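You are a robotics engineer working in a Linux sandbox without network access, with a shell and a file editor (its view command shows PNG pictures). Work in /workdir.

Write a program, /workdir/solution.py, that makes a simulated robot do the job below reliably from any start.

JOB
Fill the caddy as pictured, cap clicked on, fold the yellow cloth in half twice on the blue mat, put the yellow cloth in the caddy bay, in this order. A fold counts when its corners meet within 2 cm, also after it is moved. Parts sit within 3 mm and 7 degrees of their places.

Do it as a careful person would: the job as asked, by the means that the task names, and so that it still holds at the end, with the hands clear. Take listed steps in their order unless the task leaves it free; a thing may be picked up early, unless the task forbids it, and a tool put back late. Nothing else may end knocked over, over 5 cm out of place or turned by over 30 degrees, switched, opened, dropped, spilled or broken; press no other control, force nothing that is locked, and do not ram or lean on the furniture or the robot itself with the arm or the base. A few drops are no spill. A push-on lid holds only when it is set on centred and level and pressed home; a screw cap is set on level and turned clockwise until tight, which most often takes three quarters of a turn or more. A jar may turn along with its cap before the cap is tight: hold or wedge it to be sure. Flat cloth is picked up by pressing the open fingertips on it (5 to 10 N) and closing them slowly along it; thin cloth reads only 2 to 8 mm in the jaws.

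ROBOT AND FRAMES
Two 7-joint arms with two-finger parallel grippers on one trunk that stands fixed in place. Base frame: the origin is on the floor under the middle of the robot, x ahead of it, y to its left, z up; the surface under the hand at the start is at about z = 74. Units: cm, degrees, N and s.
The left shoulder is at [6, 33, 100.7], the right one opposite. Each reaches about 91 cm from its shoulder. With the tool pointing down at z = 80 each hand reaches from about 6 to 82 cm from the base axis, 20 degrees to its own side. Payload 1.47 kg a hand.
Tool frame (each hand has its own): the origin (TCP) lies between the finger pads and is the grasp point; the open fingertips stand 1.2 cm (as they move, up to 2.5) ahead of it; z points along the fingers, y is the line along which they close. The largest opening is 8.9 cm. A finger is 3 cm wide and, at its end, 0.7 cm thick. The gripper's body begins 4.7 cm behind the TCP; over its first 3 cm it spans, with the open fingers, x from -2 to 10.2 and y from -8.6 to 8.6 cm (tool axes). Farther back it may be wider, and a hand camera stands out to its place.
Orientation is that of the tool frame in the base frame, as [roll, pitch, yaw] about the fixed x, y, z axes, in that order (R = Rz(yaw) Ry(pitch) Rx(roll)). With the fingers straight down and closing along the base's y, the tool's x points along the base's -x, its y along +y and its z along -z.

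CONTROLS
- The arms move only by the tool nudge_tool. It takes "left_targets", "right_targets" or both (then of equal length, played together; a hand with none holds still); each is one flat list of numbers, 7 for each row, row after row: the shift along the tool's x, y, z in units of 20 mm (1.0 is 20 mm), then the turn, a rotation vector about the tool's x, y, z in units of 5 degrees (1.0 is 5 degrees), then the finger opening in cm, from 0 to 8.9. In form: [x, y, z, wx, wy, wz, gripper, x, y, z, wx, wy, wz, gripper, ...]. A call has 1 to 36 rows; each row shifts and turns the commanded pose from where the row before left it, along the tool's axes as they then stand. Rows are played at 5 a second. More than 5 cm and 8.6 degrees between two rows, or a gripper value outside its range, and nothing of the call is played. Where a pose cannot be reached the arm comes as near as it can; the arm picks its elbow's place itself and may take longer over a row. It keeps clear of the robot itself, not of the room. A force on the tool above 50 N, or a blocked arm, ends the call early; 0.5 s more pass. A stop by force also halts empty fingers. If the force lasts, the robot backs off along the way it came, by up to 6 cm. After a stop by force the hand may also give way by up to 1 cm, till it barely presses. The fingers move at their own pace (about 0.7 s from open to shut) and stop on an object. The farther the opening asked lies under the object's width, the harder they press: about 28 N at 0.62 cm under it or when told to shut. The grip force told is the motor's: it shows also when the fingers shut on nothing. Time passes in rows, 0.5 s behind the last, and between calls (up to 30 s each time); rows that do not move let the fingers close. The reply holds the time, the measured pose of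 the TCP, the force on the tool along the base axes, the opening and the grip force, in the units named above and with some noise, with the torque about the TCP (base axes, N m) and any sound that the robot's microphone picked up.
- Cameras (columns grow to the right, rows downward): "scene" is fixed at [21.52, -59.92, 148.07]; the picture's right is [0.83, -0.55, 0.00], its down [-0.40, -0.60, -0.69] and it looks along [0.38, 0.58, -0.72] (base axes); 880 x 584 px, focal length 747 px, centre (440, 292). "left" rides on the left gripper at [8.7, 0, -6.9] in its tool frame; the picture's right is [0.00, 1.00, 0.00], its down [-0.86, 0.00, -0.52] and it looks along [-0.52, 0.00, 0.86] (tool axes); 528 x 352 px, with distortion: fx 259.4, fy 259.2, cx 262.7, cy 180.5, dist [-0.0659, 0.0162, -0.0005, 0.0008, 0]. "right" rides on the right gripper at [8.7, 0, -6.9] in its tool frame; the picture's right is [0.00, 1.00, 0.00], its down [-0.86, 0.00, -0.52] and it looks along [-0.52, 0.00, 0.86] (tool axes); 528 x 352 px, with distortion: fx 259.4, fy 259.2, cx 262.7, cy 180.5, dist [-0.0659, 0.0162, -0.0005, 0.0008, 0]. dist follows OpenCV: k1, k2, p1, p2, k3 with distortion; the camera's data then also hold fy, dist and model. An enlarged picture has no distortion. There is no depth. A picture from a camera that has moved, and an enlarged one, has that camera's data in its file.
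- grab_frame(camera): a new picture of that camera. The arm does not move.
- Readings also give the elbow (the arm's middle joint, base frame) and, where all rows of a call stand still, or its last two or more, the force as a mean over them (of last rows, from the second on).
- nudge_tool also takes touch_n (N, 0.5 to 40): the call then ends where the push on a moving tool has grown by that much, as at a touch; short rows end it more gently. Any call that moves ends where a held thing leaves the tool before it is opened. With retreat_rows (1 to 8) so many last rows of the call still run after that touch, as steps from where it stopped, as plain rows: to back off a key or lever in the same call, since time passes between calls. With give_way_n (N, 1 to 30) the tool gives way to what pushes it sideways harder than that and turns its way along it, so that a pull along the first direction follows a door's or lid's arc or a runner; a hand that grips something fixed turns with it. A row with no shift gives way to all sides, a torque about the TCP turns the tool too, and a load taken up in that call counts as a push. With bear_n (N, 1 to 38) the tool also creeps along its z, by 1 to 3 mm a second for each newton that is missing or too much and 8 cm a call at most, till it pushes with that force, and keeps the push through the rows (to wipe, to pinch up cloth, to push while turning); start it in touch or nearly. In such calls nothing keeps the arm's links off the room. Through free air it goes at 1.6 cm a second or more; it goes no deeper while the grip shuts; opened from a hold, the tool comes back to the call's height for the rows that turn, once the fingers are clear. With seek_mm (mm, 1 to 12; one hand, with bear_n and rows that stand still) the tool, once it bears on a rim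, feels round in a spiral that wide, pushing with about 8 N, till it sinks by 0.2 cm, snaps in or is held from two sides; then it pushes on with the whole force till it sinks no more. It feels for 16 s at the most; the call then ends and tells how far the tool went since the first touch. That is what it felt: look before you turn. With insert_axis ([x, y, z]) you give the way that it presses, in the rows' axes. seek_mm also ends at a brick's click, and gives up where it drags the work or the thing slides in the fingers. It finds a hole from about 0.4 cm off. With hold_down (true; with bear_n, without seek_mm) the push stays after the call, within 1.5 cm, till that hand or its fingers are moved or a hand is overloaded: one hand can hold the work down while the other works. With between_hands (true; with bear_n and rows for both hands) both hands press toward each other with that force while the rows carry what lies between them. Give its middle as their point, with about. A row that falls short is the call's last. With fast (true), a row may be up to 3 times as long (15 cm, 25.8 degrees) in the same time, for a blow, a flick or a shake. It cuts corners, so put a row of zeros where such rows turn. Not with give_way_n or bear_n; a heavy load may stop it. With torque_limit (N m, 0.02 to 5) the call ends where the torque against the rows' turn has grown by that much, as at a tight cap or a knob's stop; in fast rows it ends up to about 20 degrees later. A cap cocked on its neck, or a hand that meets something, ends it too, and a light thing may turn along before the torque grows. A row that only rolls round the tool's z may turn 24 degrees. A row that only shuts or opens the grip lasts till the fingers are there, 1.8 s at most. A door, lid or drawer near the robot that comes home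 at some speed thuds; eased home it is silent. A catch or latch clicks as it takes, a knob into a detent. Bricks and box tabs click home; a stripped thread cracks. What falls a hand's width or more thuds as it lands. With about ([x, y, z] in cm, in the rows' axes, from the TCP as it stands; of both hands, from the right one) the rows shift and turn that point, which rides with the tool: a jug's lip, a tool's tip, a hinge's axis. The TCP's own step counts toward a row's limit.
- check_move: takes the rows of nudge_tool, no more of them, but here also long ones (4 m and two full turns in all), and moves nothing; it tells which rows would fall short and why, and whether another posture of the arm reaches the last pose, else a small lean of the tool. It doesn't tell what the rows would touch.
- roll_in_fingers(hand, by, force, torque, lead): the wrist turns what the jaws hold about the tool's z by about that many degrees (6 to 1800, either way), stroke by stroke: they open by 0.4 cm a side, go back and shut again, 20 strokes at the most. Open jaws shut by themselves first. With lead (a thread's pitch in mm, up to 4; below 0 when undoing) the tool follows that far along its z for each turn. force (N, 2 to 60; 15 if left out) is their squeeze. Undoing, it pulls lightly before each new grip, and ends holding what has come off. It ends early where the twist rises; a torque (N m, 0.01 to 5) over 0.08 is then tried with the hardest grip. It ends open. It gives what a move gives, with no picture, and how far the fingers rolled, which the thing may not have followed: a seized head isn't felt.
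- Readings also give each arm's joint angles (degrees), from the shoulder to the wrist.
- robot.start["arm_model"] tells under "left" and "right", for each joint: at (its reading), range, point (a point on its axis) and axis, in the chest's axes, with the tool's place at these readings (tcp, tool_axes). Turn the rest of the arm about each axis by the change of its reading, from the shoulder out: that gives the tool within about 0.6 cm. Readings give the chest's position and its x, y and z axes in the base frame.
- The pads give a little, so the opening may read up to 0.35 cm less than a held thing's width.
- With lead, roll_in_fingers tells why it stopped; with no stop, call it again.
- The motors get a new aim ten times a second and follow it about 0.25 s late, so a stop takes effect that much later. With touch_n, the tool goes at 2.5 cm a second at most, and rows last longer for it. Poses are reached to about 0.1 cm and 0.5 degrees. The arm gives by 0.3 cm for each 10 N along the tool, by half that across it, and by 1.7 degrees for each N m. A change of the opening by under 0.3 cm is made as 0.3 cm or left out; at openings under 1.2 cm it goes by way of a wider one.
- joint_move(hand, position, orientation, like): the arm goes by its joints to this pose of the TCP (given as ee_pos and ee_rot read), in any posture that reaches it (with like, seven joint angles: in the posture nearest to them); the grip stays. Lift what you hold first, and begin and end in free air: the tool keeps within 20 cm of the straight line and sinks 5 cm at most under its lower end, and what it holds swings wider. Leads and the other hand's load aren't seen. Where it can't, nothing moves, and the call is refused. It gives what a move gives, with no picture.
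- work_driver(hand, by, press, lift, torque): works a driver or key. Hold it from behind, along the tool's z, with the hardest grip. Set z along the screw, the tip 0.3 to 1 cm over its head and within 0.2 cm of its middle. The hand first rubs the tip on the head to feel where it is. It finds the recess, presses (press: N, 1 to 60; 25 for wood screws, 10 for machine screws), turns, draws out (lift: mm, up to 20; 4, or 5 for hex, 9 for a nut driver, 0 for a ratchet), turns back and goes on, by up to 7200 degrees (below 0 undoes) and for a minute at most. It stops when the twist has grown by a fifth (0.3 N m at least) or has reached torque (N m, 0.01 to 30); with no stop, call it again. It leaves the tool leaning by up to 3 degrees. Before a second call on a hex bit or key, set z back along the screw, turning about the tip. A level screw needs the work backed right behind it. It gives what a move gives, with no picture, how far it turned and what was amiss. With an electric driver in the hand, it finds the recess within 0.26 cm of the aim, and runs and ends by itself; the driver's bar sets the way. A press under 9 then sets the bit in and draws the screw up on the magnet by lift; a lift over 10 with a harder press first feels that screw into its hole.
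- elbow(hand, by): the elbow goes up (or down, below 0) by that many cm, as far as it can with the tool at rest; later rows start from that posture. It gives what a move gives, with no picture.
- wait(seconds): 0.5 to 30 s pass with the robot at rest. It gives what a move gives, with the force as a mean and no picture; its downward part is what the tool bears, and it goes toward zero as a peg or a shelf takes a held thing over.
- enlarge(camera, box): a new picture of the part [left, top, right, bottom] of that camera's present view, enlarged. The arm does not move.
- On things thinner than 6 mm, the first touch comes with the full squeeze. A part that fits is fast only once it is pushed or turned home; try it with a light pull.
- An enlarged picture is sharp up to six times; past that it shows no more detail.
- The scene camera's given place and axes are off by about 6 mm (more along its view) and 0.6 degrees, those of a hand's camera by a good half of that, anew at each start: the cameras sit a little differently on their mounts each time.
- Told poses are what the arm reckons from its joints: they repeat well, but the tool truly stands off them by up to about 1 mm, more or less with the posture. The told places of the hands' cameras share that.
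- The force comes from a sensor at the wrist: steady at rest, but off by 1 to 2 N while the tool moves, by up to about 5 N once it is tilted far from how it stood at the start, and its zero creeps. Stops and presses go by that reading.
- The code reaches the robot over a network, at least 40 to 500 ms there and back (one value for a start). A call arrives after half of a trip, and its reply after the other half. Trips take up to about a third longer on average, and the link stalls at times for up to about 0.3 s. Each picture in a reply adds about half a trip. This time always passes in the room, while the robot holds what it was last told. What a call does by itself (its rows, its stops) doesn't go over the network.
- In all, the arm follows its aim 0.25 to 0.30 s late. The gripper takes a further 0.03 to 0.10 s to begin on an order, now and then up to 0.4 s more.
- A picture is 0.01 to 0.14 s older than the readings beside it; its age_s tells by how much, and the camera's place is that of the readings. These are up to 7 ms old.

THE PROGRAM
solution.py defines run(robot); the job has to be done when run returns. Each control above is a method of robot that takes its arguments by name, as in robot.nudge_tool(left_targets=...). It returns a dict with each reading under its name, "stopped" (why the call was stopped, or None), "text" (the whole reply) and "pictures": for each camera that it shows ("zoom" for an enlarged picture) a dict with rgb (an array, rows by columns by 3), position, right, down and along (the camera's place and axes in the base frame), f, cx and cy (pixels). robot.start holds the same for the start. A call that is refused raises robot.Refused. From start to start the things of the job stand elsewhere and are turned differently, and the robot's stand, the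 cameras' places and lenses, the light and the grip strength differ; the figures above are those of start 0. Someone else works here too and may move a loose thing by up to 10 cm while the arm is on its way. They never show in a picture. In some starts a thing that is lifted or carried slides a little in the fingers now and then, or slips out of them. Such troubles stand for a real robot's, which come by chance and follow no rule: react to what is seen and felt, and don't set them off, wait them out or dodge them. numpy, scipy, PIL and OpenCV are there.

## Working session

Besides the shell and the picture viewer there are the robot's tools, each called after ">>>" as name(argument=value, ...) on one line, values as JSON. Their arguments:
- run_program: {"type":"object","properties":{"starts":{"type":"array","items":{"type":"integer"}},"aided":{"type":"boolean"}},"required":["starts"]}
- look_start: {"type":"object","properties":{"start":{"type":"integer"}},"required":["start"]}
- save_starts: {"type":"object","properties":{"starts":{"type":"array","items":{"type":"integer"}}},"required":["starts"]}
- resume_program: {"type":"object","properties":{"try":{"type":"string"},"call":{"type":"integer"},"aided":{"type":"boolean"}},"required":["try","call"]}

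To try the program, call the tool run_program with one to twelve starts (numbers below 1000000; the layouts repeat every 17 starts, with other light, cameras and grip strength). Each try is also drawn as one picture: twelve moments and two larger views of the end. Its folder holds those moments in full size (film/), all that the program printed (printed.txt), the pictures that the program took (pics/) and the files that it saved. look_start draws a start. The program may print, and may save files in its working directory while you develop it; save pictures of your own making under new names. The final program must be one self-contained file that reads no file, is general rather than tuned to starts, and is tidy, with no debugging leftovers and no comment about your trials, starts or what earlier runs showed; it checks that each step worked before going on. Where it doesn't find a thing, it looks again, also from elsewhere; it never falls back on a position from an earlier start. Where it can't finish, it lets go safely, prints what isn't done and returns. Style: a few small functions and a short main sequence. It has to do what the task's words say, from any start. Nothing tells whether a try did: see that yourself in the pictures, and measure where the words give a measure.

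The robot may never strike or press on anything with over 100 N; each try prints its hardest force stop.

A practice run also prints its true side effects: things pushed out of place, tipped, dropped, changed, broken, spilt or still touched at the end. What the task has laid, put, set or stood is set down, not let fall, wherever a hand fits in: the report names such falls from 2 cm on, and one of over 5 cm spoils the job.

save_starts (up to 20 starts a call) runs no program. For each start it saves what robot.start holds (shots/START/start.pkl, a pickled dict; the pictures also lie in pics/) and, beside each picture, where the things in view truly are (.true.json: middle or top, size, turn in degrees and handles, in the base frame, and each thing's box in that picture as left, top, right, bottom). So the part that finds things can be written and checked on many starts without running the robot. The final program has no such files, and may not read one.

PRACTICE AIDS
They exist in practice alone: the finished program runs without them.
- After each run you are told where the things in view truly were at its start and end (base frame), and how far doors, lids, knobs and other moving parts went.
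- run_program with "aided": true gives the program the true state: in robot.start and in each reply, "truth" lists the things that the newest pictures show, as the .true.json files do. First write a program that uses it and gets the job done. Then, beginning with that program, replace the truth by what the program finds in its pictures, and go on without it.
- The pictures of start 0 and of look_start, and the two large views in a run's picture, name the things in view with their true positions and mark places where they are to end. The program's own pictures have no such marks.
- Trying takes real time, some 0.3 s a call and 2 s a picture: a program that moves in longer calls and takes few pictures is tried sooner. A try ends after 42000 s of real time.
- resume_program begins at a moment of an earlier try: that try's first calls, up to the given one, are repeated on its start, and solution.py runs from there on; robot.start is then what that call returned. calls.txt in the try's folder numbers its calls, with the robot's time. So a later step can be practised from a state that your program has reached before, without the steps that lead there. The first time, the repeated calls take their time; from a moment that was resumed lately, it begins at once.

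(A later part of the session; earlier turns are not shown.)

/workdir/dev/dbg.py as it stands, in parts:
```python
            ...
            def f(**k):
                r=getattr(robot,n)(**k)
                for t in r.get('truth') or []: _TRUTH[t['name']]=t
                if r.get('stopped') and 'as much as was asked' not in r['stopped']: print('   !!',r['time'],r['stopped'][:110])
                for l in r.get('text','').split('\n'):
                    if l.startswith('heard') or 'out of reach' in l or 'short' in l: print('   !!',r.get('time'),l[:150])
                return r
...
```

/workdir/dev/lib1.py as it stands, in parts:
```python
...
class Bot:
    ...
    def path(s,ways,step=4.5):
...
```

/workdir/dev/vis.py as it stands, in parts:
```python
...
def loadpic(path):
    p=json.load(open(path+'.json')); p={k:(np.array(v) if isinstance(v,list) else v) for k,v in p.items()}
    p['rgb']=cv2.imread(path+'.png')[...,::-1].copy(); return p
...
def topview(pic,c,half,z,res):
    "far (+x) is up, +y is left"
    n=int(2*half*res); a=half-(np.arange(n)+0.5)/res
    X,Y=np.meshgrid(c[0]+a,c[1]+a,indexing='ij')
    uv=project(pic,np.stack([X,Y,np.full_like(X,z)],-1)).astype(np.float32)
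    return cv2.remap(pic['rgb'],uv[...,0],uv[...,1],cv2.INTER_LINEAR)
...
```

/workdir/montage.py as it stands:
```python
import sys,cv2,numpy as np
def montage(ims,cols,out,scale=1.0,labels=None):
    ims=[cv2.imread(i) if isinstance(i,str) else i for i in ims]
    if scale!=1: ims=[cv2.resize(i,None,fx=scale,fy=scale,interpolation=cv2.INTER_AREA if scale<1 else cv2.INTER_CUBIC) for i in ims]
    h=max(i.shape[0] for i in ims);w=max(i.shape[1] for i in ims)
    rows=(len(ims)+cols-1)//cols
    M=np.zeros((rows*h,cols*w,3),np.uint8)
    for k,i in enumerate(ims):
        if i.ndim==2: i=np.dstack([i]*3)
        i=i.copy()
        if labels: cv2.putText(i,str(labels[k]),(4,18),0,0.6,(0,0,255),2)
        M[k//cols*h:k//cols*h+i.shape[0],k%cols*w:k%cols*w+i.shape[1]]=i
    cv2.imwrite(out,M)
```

```bash
cd /workdir && for k in 1 3 4 7 16; do echo "== $k"; sed -n '/FOLD1/,$p' runs/040_start$k/log.txt | sed 's/array//g; s/  */ /g' | cut -c1-210 | head -12; done; ls runs/040_start7/pics | tail -20
```

```text
== 1
FOLD1 {'left': Pinch(spot=([47.57, 31.9 ]), yaw=89.58638403279087, lean=([0., 0.])), 'right': Pinch(spot=([46.56, 6.26]), yaw=89.52361249781409, lean=([0., 0.]))}
 pinched l w0.29 f5 Fz9 r w0.29 f8 Fz6 [([89.7, 0.1, -0.1]), ([89.5, -0. , -0.1])] |55.0,33.6,0.3 53.6,4.3,1.0 33.4,4.6,0.3 35.0,34.0,0.1| gap 36.2/36.2
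 freed l w0.29 f5 Fz0 r w0.29 f7 Fz1
 laid l w0.29 f5 Fz0 r w0.29 f7 Fz1 [([59.32, 20.15, 77.4 , 0.2 , -0.1 , -0. ]), ([33.22, 19.97, 77.52, 0.1 , 0.1 , -0.2 ])] |60.9,6.8,0.4 31.6,6.8,0.3 31.4,7.2,0.2 60.7,7.4,0.2| gap 29.5/29.5
 SEE [46.32 14.24] area 423 w 14.60 d 29.90 full 0.969 turn 0.0 |61.1,6.8,0.4 31.8,6.9,0.3 31.6,7.2,0.2 60.8,7.4,0.2| gap 29.5/29.5 150.6 21:21
 !! 153.0 left hand out of reach, approached as far as the arm can: row 8 (row 8: the arm would meet the other arm; short by 1.8 cm and 4.0 degrees)
SLIDE [46.32 14.24] ((([41.5 , 14.24]), 0),) [42.03 26.27 91.12 55.9 0.03 -0.14] |61.1,6.8,0.4 31.8,6.9,0.3 31.6,7.2,0.2 60.8,7.4,0.2| gap 29.5/29.5
 SEE [46.35 14.2 ] area 423 w 14.58 d 29.90 full 0.971 turn 0.2 |61.1,6.8,0.4 31.8,6.9,0.3 31.6,7.2,0.2 60.8,7.4,0.2| gap 29.5/29.5 161.5 21:22
EDGE {'right': Grip(y=14.244344711303711, yaw=90, splay=0)} 45 |61.1,6.8,0.4 31.8,6.9,0.3 31.6,7.2,0.2 60.8,7.4,0.2| gap 29.5/29.5
 under [([-0.1, 0. , 0. ])] |61.1,6.8,0.4 31.8,6.9,0.3 31.6,7.2,0.2 60.8,7.4,0.2| gap 29.5/29.5
 gripped r w0.00 f22 Fz-0 |61.1,6.8,0.4 31.8,6.9,0.3 31.6,7.2,0.2 60.8,7.4,0.2| gap 29.5/29.5
 freed r w0.00 f22 Fz-0 |61.1,6.8,0.4 31.8,6.9,0.3 31.6,7.2,0.2 60.8,7.4,0.2| gap 29.5/29.5
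== 3
FOLD1 {'left': Pinch(spot=([46.76, 23.47]), yaw=91.32571972724321, lean=([0., 0.])), 'right': Pinch(spot=([46.69, -2.26]), yaw=90.96485906764228, lean=([0., 0.]))}
 pinched l w0.29 f11 Fz7 r w0.29 f7 Fz9 [([91. , 0.19, 0.3 ]), ([91. , 0.2, -0.1])] |54.2,25.6,0.4 54.2,-3.5,0.8 33.9,-4.4,0.2 34.0,25.2,0.2| gap 36.2/36.2
 freed l w0.29 f10 Fz0 r w0.29 f8 Fz0
 laid l w0.29 f10 Fz0 r w0.29 f7 Fz1 [([54.47, 15.78, 77.35, 0.1 , -0. , 0. ]), ([27.92, 15.81, 77.47, 0.2 , -0. , 0. ])] |55.9,2.4,0.6 26.6,2.7,0.3 26.3,3.0,0.2 55.8,2.8,0.2| gap 29.6/29.6
 SEE [41. 9.94] area 428 w 14.64 d 30.10 full 0.972 turn -0.2 |55.9,2.4,0.6 26.7,2.8,0.3 26.4,3.0,0.2 55.8,2.9,0.2| gap 29.5/29.5 165.8 21:22
 !! 168.8 left hand out of reach, approached as far as the arm can: row 9 (row 9: the arm would meet the other arm; short by 3.0 cm and 7.0 degrees)
SLIDE [41. 9.94] ((([36.63, 9.94]), 0),) [39.11 21.58 90.03 60.5 -0.19 -0.12] |55.9,2.4,0.6 26.7,2.8,0.3 26.4,3.0,0.2 55.8,2.9,0.2| gap 29.5/29.5
 SEE [41.02 9.9 ] area 428 w 14.63 d 30.05 full 0.972 turn -0.3 |55.9,2.4,0.6 26.7,2.8,0.3 26.4,3.0,0.2 55.8,2.9,0.2| gap 29.5/29.5 178.3 21:22
 !! None right hand would fall short: row 8 (row 8: the arm would meet the robot's body; short by 1.9 cm and 0.0 degrees; another posture of the arm reaches th
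 !! None right hand would fall short: row 7 (row 7: the arm would meet the robot's body; short by 1.3 cm and 0.0 degrees; another posture of the arm reaches th
 !! None right hand would fall short: row 7 (row 7: the arm would meet the robot's body; short by 0.8 cm and 0.0 degrees; another posture of the arm reaches th
EDGE {'right': Grip(y=8.440673828125, yaw=90, splay=0)} 30 |55.9,2.4,0.6 26.7,2.8,0.3 26.4,3.0,0.2 55.8,2.9,0.2| gap 29.5/29.5
== 4
FOLD1 {'left': Pinch(spot=([56.55, 19.26]), yaw=91.24920496893502, lean=([0., 0.])), 'right': Pinch(spot=([56.54, -6.52]), yaw=91.95403286007539, lean=([0., 0.]))}
 pinched l w0.29 f4 Fz7 r w0.29 f6 Fz7 [([91.2, 0.2, 0.2]), ([92. , -0.2 , -0.01])] |63.9,21.5,0.5 64.1,-7.5,0.8 43.8,-8.7,0.3 43.7,21.0,0.2| gap 36.3/36.3
 freed l w0.29 f4 Fz0 r w0.29 f5 Fz0
 laid l w0.29 f4 Fz0 r w0.29 f5 Fz0 [([69.51, 15.89, 77.53, 0.2 , -0. , 0.1 ]), ([42.93, 15.71, 77.49, 0.3 , 0.2 , 0. ])] |71.0,2.7,0.5 41.8,2.7,0.3 41.4,3.0,0.2 71.0,2.9,0.2| gap 29.6/29.6
 SEE [56.26 9.85] area 426 w 14.60 d 30.09 full 0.970 turn 0.2 |71.1,2.6,0.5 42.0,2.8,0.3 41.5,3.1,0.2 71.1,2.9,0.2| gap 29.6/29.6 174.6 21:22
 !! 177.8 left hand out of reach, approached as far as the arm can: row 9 (row 9: the arm would meet the other arm; short by 1.7 cm and 3.0 degrees)
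SLIDE [56.26 9.85] ((([51.6 , 9.85]), 0),) [50.12 20.24 89.35 64.2 -0.05 0.13] |71.1,2.6,0.5 42.0,2.8,0.3 41.5,3.1,0.2 71.1,2.9,0.2| gap 29.6/29.6
 SEE [56.35 9.8 ] area 426 w 14.58 d 30.10 full 0.970 turn 0.2 |71.1,2.6,0.5 42.0,2.8,0.3 41.5,3.1,0.2 71.1,2.9,0.2| gap 29.6/29.6 187.0 21:23
EDGE {'left': Grip(y=15.547851753234863, yaw=90, splay=-9), 'right': Grip(y=4.147851753234863, yaw=-90, splay=9)} 45 |71.1,2.6,0.5 42.0,2.8,0.3 41.5,3.1,0.2 71.1,2.9,0.2| gap 29.6/29.6
 under [([-0.4, -0.8, 0.1]), ([-0.3, 0.5, -0.6])] |71.1,2.7,0.5 42.0,3.1,0.4 41.6,3.1,0.2 71.1,2.9,0.2| gap 29.5/29.5
 gripped l w0.00 f20 Fz0 r w0.00 f23 Fz-1 |71.1,2.7,0.5 42.0,3.1,0.4 41.6,3.1,0.2 71.1,2.9,0.2| gap 29.5/29.5
 freed l w0.00 f20 Fz-0 r w0.00 f22 Fz-1 |71.1,2.7,0.5 42.0,3.1,0.4 41.6,3.1,0.2 71.1,2.9,0.2| gap 29.5/29.5
== 7
FOLD1 {'left': Pinch(spot=([53.65, 23.75]), yaw=91.13368077614348, lean=([0., 0.])), 'right': Pinch(spot=([53.01, -2.43]), yaw=89.11422913268179, lean=([0., 0.]))}
 pinched l w0.29 f5 Fz9 r w0.29 f7 Fz8 [([91. , -0.2, 0.1]), ([88.9, 0.2, -0. ])] |59.2,25.5,0.4 58.7,-3.5,0.5 40.1,-4.2,0.2 40.6,25.3,0.2| gap 35.3/35.3
 freed l w0.29 f5 Fz0 r w0.29 f7 Fz-0
 laid l w0.29 f5 Fz0 r w0.29 f8 Fz1 [([64.83, 15.75, 77.4 , 0. , 0. , 0. ]), ([38.12, 15.75, 77.4 , 0. , 0. , 0. ])] |66.1,2.6,0.4 36.9,2.7,0.4 36.5,2.7,0.2 66.1,2.8,0.2| gap 29.6/29.6
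 SEE [51.47 9.85] area 426 w 14.69 d 30.10 full 0.964 turn -0.0 |66.1,2.6,0.4 37.0,2.7,0.4 36.6,2.8,0.2 66.1,2.8,0.2| gap 29.5/29.5 219.2 21:27
 !! 222.0 left hand out of reach, approached as far as the arm can: row 9 (row 9: the arm would meet the other arm; short by 2.5 cm and 5.0 degrees)
SLIDE [51.47 9.85] ((([46.87, 9.85]), 0),) [46.51 20.89 89.69 62.5 0. 0.22] |66.1,2.6,0.4 37.0,2.7,0.4 36.6,2.8,0.2 66.1,2.8,0.2| gap 29.5/29.5
 SEE [51.57 9.85] area 427 w 14.60 d 30.10 full 0.972 turn 0.0 |66.1,2.6,0.4 37.0,2.7,0.4 36.6,2.8,0.2 66.1,2.8,0.2| gap 29.5/29.5 230.9 21:27
EDGE {'right': Grip(y=7.348316192626953, yaw=90, splay=0)} 45 |66.1,2.6,0.4 37.0,2.7,0.4 36.6,2.8,0.2 66.1,2.8,0.2| gap 29.5/29.5
 under [([ 0.1, -0.1, 0.1])] |66.1,2.6,0.4 37.3,3.0,0.4 36.7,2.8,0.2 66.1,2.8,0.2| gap 29.4/29.4
 gripped r w0.00 f23 Fz0 |66.1,2.6,0.4 37.3,3.0,0.4 36.7,2.8,0.2 66.1,2.8,0.2| gap 29.4/29.4
 freed r w0.00 f23 Fz-0 |66.1,2.6,0.4 37.3,3.0,0.4 36.7,2.8,0.2 66.1,2.8,0.2| gap 29.4/29.4
== 16
FOLD1 {'left': Pinch(spot=([57.77, 37.05]), yaw=94.65505744315271, lean=([0., 0.])), 'right': Pinch(spot=([58.75, 11.27]), yaw=93.55378263013606, lean=([-0.12, 2. ]))}
 pinched l w0.28 f8 Fz8 r w0.32 f4 Fz8 [([94.5 , 0.17, 0.41]), ([93.19, 0.18, 2.21])] |65.0,39.6,0.5 66.1,10.5,0.6 46.0,8.9,0.9 44.9,38.1,0.2| gap 36.1/36.1
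 freed l w0.28 f8 Fz0 r w0.28 f3 Fz-0
 laid l w0.28 f7 Fz0 r w0.32 f4 Fz-0 [([69.19, 25.87, 77.42, 0.1 , 0. , -0.2 ]), ([43.08, 25.96, 77.5 , -0.07, 1.5 , 2.5 ])] |70.8,12.6,0.5 41.6,13.0,0.2 41.1,13.6,0.2 70.2,12.9,0.3| gap 29.7/29.7
 SEE [56.01 20.14] area 425 w 14.65 d 29.91 full 0.971 turn -0.6 |70.9,12.5,0.5 41.7,13.1,0.2 41.2,13.7,0.2 70.3,12.9,0.3| gap 29.7/29.7 168.3 21:22
 !! 171.8 left hand out of reach, approached as far as the arm can: row 9 (row 9: the arm would meet the other arm; short by 2.5 cm and 6.0 degrees)
SLIDE [56.01 20.14] ((([51.53, 20.14]), 0),) [49.24 28.36 89.92 61.2 -0.18 -0.13] |70.9,12.5,0.5 41.7,13.1,0.2 41.2,13.7,0.2 70.3,12.9,0.3| gap 29.7/29.7
 SEE [56.08 20.14] area 425 w 14.58 d 29.93 full 0.974 turn -0.7 |70.9,12.5,0.5 41.7,13.1,0.2 41.2,13.7,0.2 70.3,12.9,0.3| gap 29.7/29.7 180.9 21:22
 !! None left hand would fall short: row 5, 6, 7, 8 (row 5: the arm would meet the robot's body; short by 1.1 cm and 3.0 degrees; another posture of the arm re
 !! None left hand would fall short: row 5, 6, 7 (row 5: the arm would meet the robot's body; short by 4.1 cm and 0.0 degrees; another posture of the arm reach
 !! None left hand would fall short: row 5, 6, 7 (row 5: the arm would meet the robot's body; short by 0.7 cm and 0.0 degrees; another posture of the arm reach
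EDGE {'left': Grip(y=18.641529083251953, yaw=90, splay=0)} 30 |70.9,12.5,0.5 41.7,13.1,0.2 41.2,13.7,0.2 70.3,12.9,0.3| gap 29.7/29.7
088_right.json
088_right.png
105_right.json
105_right.png
120_right.json
120_right.png
128_right.json
128_right.png
133_right.json
133_right.png
135_right.json
135_right.png
140_right.json
140_right.png
142_right.json
142_right.png
144_right.json
144_right.png
149_right.json
149_right.png
```

```bash
cd /workdir && cat dev/seq.py dev/vis.py; ls runs/040_start0/pics runs/040_start2/pics
```

```text
import sys,glob,re; sys.path.insert(0,'/workdir'); sys.path.insert(0,'/workdir/dev')
from vis import *
from montage import montage
# usage: seq.py run starts first cols px [half] : top views of the cloth pictures (first<0: from the end)
run=sys.argv[1]; cols=int(sys.argv[4]); first=int(sys.argv[3]); px=int(sys.argv[5]); half=float(sys.argv[6]) if len(sys.argv)>6 else 19; ims=[];lab=[]
for s in sys.argv[2].split(','):
    d=f'/workdir/runs/{run}_start{s}'; fs=[f for f in sorted(glob.glob(d+'/pics/*.png')) if '/000_' not in f and f.endswith(('left.png','right.png'))]
    log=open(d+'/log.txt').read(); see=re.findall(r'SEE \[\s*(\S+)\s+(\S+?)\s*\]',log)
    ids=re.findall(r'SEE .* #(\d+)',log)
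    row=list(zip([fs[int(i)] for i in ids] if ids else fs[len(fs)-len(see):],see))[first:][:cols]
    for f,c in row: ims.append(topview(loadpic(f[:-4]),np.array(c,float),half,74.2,px/half/2)[:px,:px,::-1].copy()); lab.append(s+':'+f.split('/')[-1][:3])
    for _ in range(cols-len(row)): ims.append(ims[-1]*0); lab.append('')
montage(ims,int(sys.argv[7]) if len(sys.argv)>7 else cols,'/workdir/tmp/m.png',1,lab)
import cv2, numpy as np, pickle, json
def loadpic(path):
    p=json.load(open(path+'.json')); p={k:(np.array(v) if isinstance(v,list) else v) for k,v in p.items()}
    p['rgb']=cv2.imread(path+'.png')[...,::-1].copy(); return p
def project(pic,P):
    P=np.asarray(P,float); d=P-pic['position']
    z=d@pic['along']; x=d@pic['right']/z; y=d@pic['down']/z
    if 'dist' in pic:
        k1,k2,p1,p2,k3=pic['dist']; r2=x*x+y*y; g=1+k1*r2+k2*r2*r2+k3*r2**3
        x,y=x*g+2*p1*x*y+p2*(r2+2*x*x), y*g+p1*(r2+2*y*y)+2*p2*x*y
    return np.stack([pic['cx']+pic['f']*x,pic['cy']+pic.get('fy',pic['f'])*y],-1)
def topview(pic,c,half,z,res):
    "far (+x) is up, +y is left"
    n=int(2*half*res); a=half-(np.arange(n)+0.5)/res
    X,Y=np.meshgrid(c[0]+a,c[1]+a,indexing='ij')
    uv=project(pic,np.stack([X,Y,np.full_like(X,z)],-1)).astype(np.float32)
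    return cv2.remap(pic['rgb'],uv[...,0],uv[...,1],cv2.INTER_LINEAR)
def truth(i):
    T={}
    for c in ['scene','left','right']:
        for t in json.load(open(f'/workdir/shots/{i}/pics/000_{c}.true.json'))['things']: T[t['name']]=t
    return T
runs/040_start0/pics:
000_left.json
000_left.png
000_right.json
000_right.png
000_scene.json
000_scene.png
005_right.json
005_right.png
007_right.json
007_right.png
010_right.json
010_right.png
012_right.json
012_right.png
015_right.json
015_right.png
017_right.json
017_right.png
020_right.json
020_right.png
024_left.json
024_left.png
033_right.json
033_right.png
052_right.json
052_right.png
071_right.json
071_right.png
089_right.json
089_right.png
106_right.json
106_right.png
122_right.json
122_right.png

runs/040_start2/pics:
000_left.json
000_left.png
000_right.json
000_right.png
000_scene.json
000_scene.png
005_right.json
005_right.png
007_right.json
007_right.png
010_right.json
010_right.png
012_right.json
012_right.png
015_right.json
015_right.png
017_right.json
017_right.png
020_right.json
020_right.png
024_left.json
024_left.png
034_right.json
034_right.png
053_right.json
053_right.png
072_right.json
072_right.png
090_right.json
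090_right.png
107_right.json
107_right.png
122_right.json
122_right.png
124_right.json
124_right.png
```

```bash
cd /workdir && python3 dev/seq.py 040 0,2 0 7 300 19 5
```

```text
(no output)
```

View /workdir/tmp/m.png

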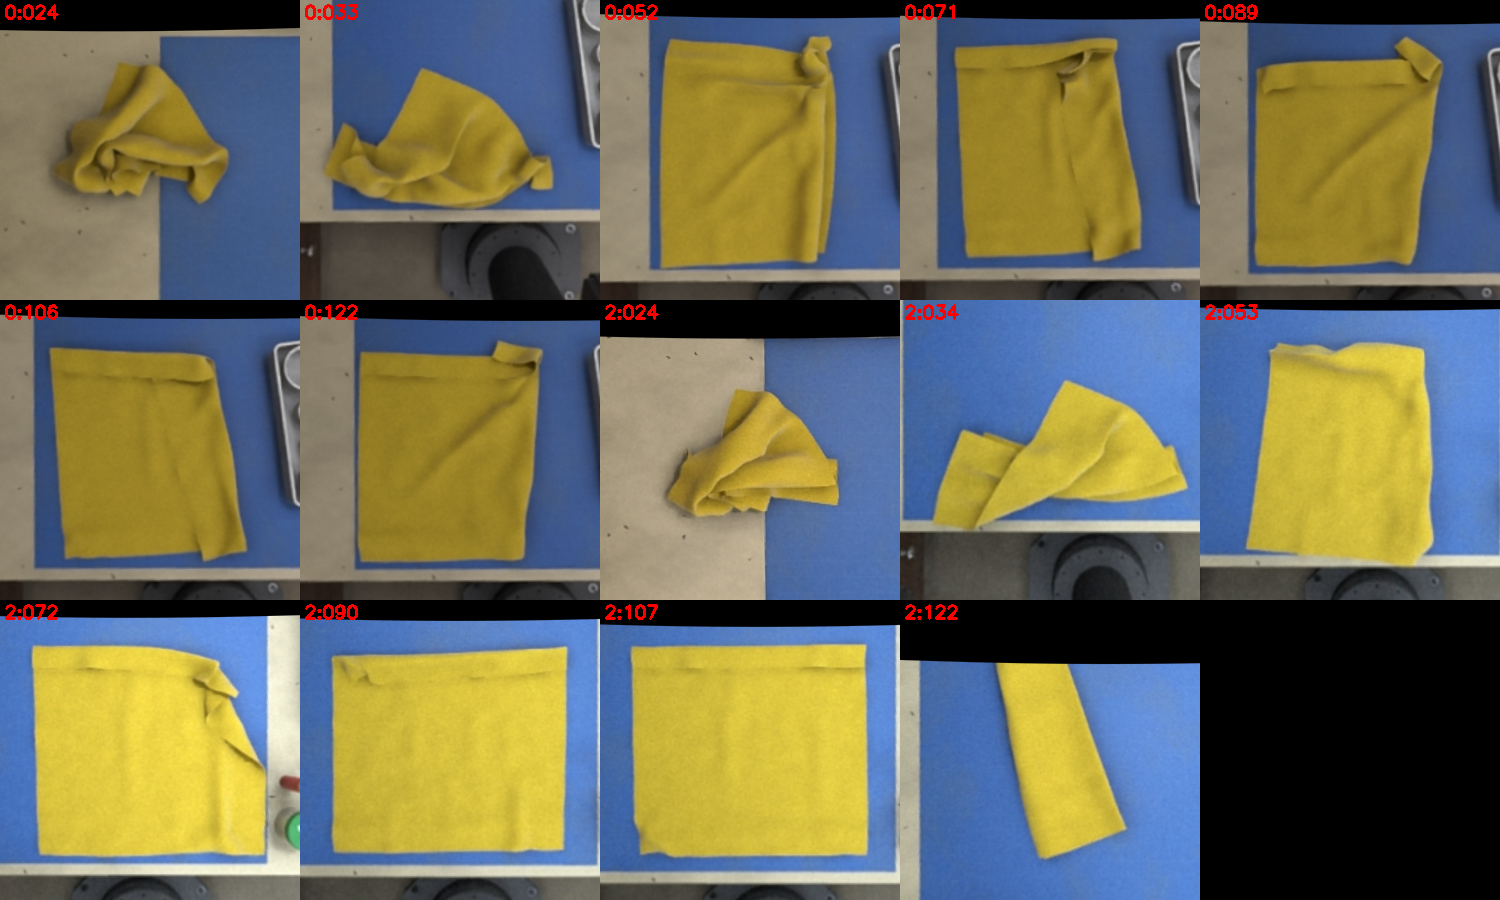

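```bash
cd /workdir && for k in 8 14 11 5; do echo "== $k"; sed -n '/FOLD1/,$p' runs/040_start$k/log.txt | sed 's/array//g; s/  */ /g' | cut -c1-210 | head -5; done; for k in 0 1 2 3 4 5 7 8 9 11 14 16; do echo -n "$k: "; grep -E 'taut|FOLD1|UPSET' runs/040_start$k/log.txt | awk '{printf "%s %.1f; ", $1, $2}'; echo; done
cat > tmp/v1.py <<'E'
import sys,glob,re; sys.path.insert(0,'/workdir'); sys.path.insert(0,'/workdir/dev')
from vis import *
from montage import montage
ims=[];lab=[]
for s in (8,14,11,5,1,3):
    d=f'/workdir/runs/040_start{s}'; fs=[f for f in sorted(glob.glob(d+'/pics/*.png')) if '/000_' not in f and f.endswith(('left.png','right.png'))]
    log=open(d+'/log.txt').read(); see=re.findall(r'SEE \[\s*(\S+)\s+(\S+?)\s*\]',log)
    fs=fs[7:]
    n=len(see)-3
    for i in (n-1,n):
        ims.append(topview(loadpic(fs[i][:-4]),np.array(see[i],float),18,74.2,370/36)[:370,:370,::-1].copy()); lab.append(f'{s}:{fs[i][-13:-10]}')
montage(ims,4,'/workdir/tmp/m.png',1,lab)
E
python3 tmp/v1.py
```

```text
== 8
FOLD1 {'left': Pinch(spot=([66.89, 26.2 ]), yaw=94.15437698022731, lean=([0., 0.])), 'right': Pinch(spot=([68.65, 0.19]), yaw=93.75432784783962, lean=([-1.05, 15.97]))}
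 pinched l w0.36 f5 Fz7 r w0.23 f28 Fz7 [([94. , -0.07, -0.41]), ([93.7 , -1.04, 16.07])] |74.4,28.7,0.7 75.9,-0.5,0.9 55.7,-2.1,0.3 54.2,27.2,0.4| gap 36.0/36.0
 freed l w0.29 f3 Fz-0 r w0.23 f28 Fz0
 laid l w0.36 f6 Fz2 r w0.23 f28 Fz4 [([79.2 , 15.66, 77.54, -0.03, 16.61, -4.19]), ([53.32, 15.75, 77.4 , 0. , 0. , 0. ])] |80.7,2.9,0.2 51.2,2.9,0.2 50.5,4.0,0.2 78.7,4.5,0.2| gap 30.2/30.2
 SEE [65.37 10. ] area 429 w 14.70 d 30.13 full 0.969 turn -0.6 |80.4,2.6,0.2 51.3,2.9,0.2 50.6,4.0,0.2 78.5,4.3,0.2| gap 29.8/29.8 165.9 21:22
== 14
FOLD1 {'left': Pinch(spot=([66.87, 22.8 ]), yaw=93.10594440834498, lean=([0., 0.])), 'right': Pinch(spot=([67.69, -2.82]), yaw=93.27086472389266, lean=([-0.11, 2. ]))}
 pinched l w0.29 f8 Fz8 r w0.29 f8 Fz8 [([92.8, 0.1, 0. ]), ([93.39, 0.17, 2.11])] |73.9,25.3,0.5 75.1,-3.6,0.9 55.1,-5.4,0.2 53.9,24.0,0.2| gap 36.0/36.0
 freed l w0.29 f8 Fz0 r w0.29 f7 Fz-0
 laid l w0.29 f7 Fz1 r w0.29 f7 Fz0 [([79.28, 15.68, 77.56, -0.09, 16.81, -3.91]), ([53.38, 15.7 , 77.61, -0.4 , 0.3 , -0. ])] |81.6,2.7,0.4 52.7,2.7,0.2 51.8,6.1,0.2 80.8,2.7,0.2| gap 30.0/30.0
 SEE [66.69 10.04] area 415 w 14.47 d 29.78 full 0.964 turn 0.0 |81.7,2.7,0.4 53.1,2.7,0.2 52.2,6.1,0.2 80.9,2.7,0.2| gap 29.7/29.7 156.7 21:21
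== 11
FOLD1 {'left': Pinch(spot=([67.56, 19.44]), yaw=91.44251773544406, lean=([0., 0.])), 'right': Pinch(spot=([67.04, -6.28]), yaw=90.52419293931636, lean=([0., 0.]))}
 pinched l w0.33 f4 Fz8 r w0.29 f6 Fz8 [([91.4 , 0.3 , -0.19]), ([90.5, 0.1, -0.2])] |75.1,21.4,1.0 74.5,-7.8,0.9 54.3,-8.2,0.2 54.9,21.1,0.2| gap 36.2/36.2
 freed l w0.29 f2 Fz0 r w0.29 f5 Fz0
 laid l w0.35 f4 Fz3 r w0.29 f6 Fz0 [([79.32, 15.75, 77.4 , 0. , 16.55, -3.89]), ([53.01, 15.75, 77.4 , 0.1 , -0.3 , -0. ])] |81.7,3.6,0.5 52.3,2.6,0.3 51.9,2.9,0.2 81.3,3.8,0.4| gap 29.8/29.8
 SEE [66.43 10.41] area 424 w 14.59 d 30.24 full 0.961 turn 1.6 |81.7,3.6,0.5 52.3,2.7,0.3 52.0,3.0,0.2 81.3,3.8,0.4| gap 29.7/29.7 178.3 21:22
== 5
FOLD1 {'left': Pinch(spot=([57.27, 28.79]), yaw=88.47658563588881, lean=([0., 0.])), 'right': Pinch(spot=([57.4 , 3.18]), yaw=89.65472108950908, lean=([0., 0.]))}
 pinched l w0.28 f7 Fz7 r w0.28 f8 Fz8 [([88.5 , 0.3 , 0.09]), ([89.5, 0.1, -0. ])] |44.7,31.1,0.2 44.6,1.5,0.3 64.0,1.9,0.4 64.0,29.2,0.4| gap 35.0/35.0
 freed l w0.28 f8 Fz0 r w0.28 f9 Fz0
 laid l w0.28 f7 Fz1 r w0.28 f8 Fz1 [([69.34, 16.85, 77.48, 0. , 0.3 , 0. ]), ([43.12, 16.97, 77.39, -0.1 , 0.2 , 0.1 ])] |71.4,4.2,0.3 41.9,4.1,0.2 41.6,3.8,0.3 70.4,3.9,0.5| gap 29.8/29.8
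 SEE [56.08 10.97] area 426 w 14.60 d 30.18 full 0.968 turn -0.0 |71.4,4.2,0.3 41.9,4.1,0.2 41.6,3.8,0.3 70.4,3.9,0.5| gap 29.8/29.8 189.5 21:27
0: taut 18.2; taut 16.8; taut 20.2; taut 16.8; taut 20.4; taut 17.5; 
1: taut 26.4; taut 26.8; FOLD1 0.0; 
2: taut 18.1; taut 19.2; taut 25.8; taut 26.7; FOLD1 0.0; UPSET 0.0; UPSET 0.0; 
3: taut 26.6; taut 26.7; FOLD1 0.0; 
4: taut 26.7; taut 26.5; FOLD1 0.0; 
5: taut 19.3; taut 17.1; taut 24.8; FOLD1 0.0; 
7: taut 26.8; taut 26.7; taut 26.3; taut 26.8; FOLD1 0.0; 
8: taut 23.6; taut 26.7; FOLD1 0.0; 
9: taut 19.5; taut 26.2; FOLD1 0.0; 
11: taut 23.6; taut 26.7; FOLD1 0.0; 
14: taut 25.8; taut 26.3; FOLD1 0.0; 
16: taut 25.9; taut 26.4; FOLD1 0.0; 
```

View /workdir/tmp/m.png

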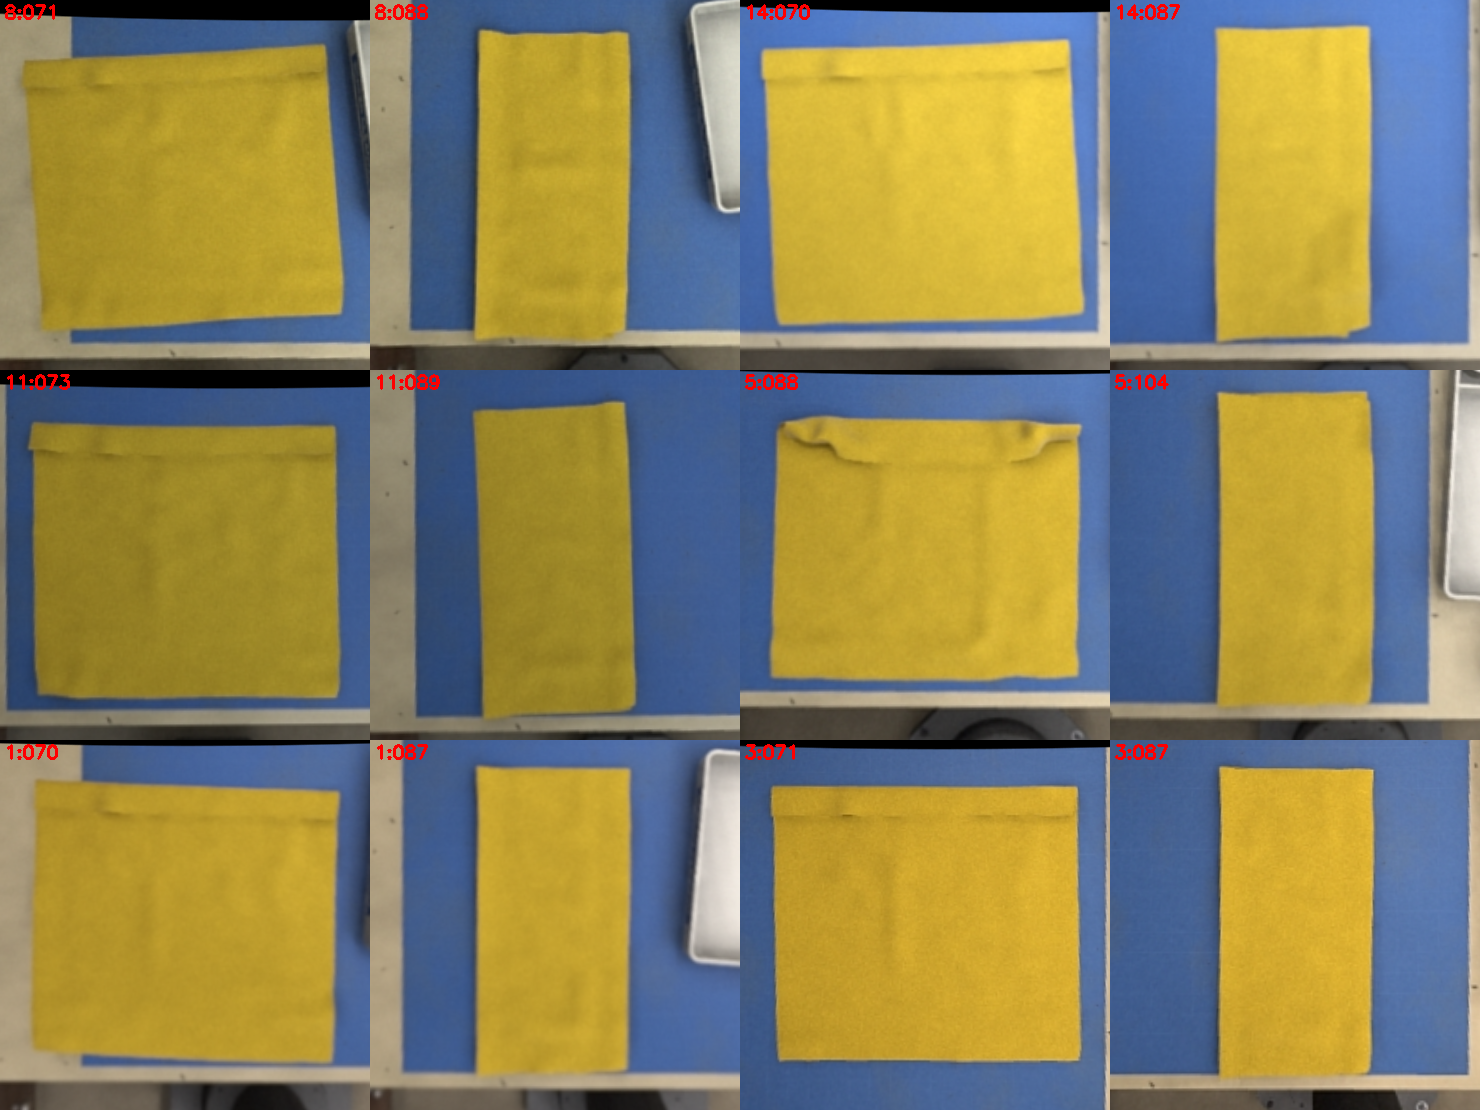

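```bash
cd /workdir && ls runs/040_start2; sed -n '100,116p' runs/040_start2/calls.txt | cut -c1-260; sed -n '70,82p' runs/040_start4/calls.txt | cut -c1-200; cat dev/dry.py; head -60 dev/kin.py
```

```text
calls.txt
film
film.png
log.txt
pics
printed.txt
solution.py
100 255.4 s nudge_tool
101 256.9 s nudge_tool
102 259.1 s nudge_tool
103 260.6 s nudge_tool
70 181.4 s nudge_tool
71 182.4 s nudge_tool
72 185.7 s nudge_tool
73 187.0 s nudge_tool
74 187.3 s grab_frame
75 191.5 s nudge_tool
76 194.7 s nudge_tool
77 195.0 s check_move
78 199.2 s nudge_tool
79 199.5 s grab_frame
80 203.8 s nudge_tool
81 204.1 s grab_frame
82 205.4 s nudge_tool
import sys,os; sys.path.insert(0,'/workdir/dev'); from mock import *; from vis import truth as T
os.chdir('/workdir/tmp'); src=open('/workdir/solution.py').read().replace("with open('log.txt','a') as f: builtins.print(*a,file=f,**k)","pass")
g={}; exec(compile(src,'/workdir/solution.py','exec'),g)
import json
def T(k):
    o={}
    for f in glob.glob(f'/workdir/shots/{k}/pics/*.true.json'):
        for t in json.load(open(f))['things']: o[t['name']]=t
    return o
def rect(c,d,w):
    o=g['Cloth'].__new__(g['Cloth']); P=np.array([(-d,-w),(d,-w),(d,w),(-d,w),(-d,-w)])/2+c
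    o.ring=np.concatenate([np.linspace(a,b,int(np.linalg.norm(b-a)*10),endpoint=False) for a,b in zip(P,P[1:])]); o.middle=np.array(c,float); o.ahead=np.array([1.,0]); o.depth=d; o.width=w; return o
for k in range(17):
    t=T(k); m=Mock('034',0); arms=g['Arms'](m); b=g['Bench'].__new__(g['Bench']); b.arms=arms
    b.mat=np.array(t['blue mat']['top'][:2]); c=t['white caddy']; b.caddy=np.r_[c['centre'][:2],c['yaw'],0,0]; b.seated=list(g['SOCKETED']); b.loose={}; b.edge=b.mat[0]-20.5
    
    for h in g['HANDS']: arms.unwind(h,g['PARK'][h],0)
    w=g['work_place'](b); print('layout',k)
    g['fold_once'](b,rect(w+(14,14.75),28,29.5)); arms.park('left')
    
    n=g['fold_again'](b,rect((b.edge+16.5,max(w[1],0)+8.4),29.6,14.7)); arms.park('right')
    n=g['turn_open_side'](b,rect(n,14.7,15))
    g['lay_in_bay'](b,rect(n,14.7,15)); print('   t',round(m.t), arms.state('right')[3:6].round(), 'caddy',c['yaw']); g['PARAM'].clear()
import numpy as np, pickle
from scipy.spatial.transform import Rotation as Rot
from scipy.optimize import least_squares
S=pickle.load(open('/workdir/shots/0/start.pkl','rb'))
def fk(h,q,S=S,pts=False):
    m=S['arm_model'][h]; R=np.eye(3); t=np.zeros(3); out=[]
    for a,p,d in zip(m['axis'],m['point'],np.array(q)-m['at']):
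        out.append(R@p+t+[0,0,100.7])
        r=Rot.from_rotvec(np.radians(d)*np.array(a)/np.linalg.norm(a)).as_matrix(); t=t+R@(p-r@p); R=R@r
    if pts: return out
    return R@m['tcp']+t+[0,0,100.7], R@np.array(m['tool_axes']).T
def ik(h,p,R,q0):
    def f(x):
        q=[x[0],x[1],0,x[2],x[3],x[4],x[5]]; P,Q=fk(h,q)
        return np.r_[P-p,Rot.from_matrix(Q.T@R).as_rotvec()*30]
    r=least_squares(f,q0); x=r.x; return np.round([x[0],x[1],0,*x[2:]],1), round(r.cost,3)
if __name__=='__main__':
    from lib0 import down
    for h,p in [('left',[45,20,104]),('right',[45,-20,104]),('left',[60,20,77]),('right',[60,5,77]),('right',[30,-30,77]),('left',[30,25,77])]:
        for yaw in (90,0,-90): print(h,p,yaw,ik(h,np.array(p),down(yaw),[0,0,120,0,60,0]))
```

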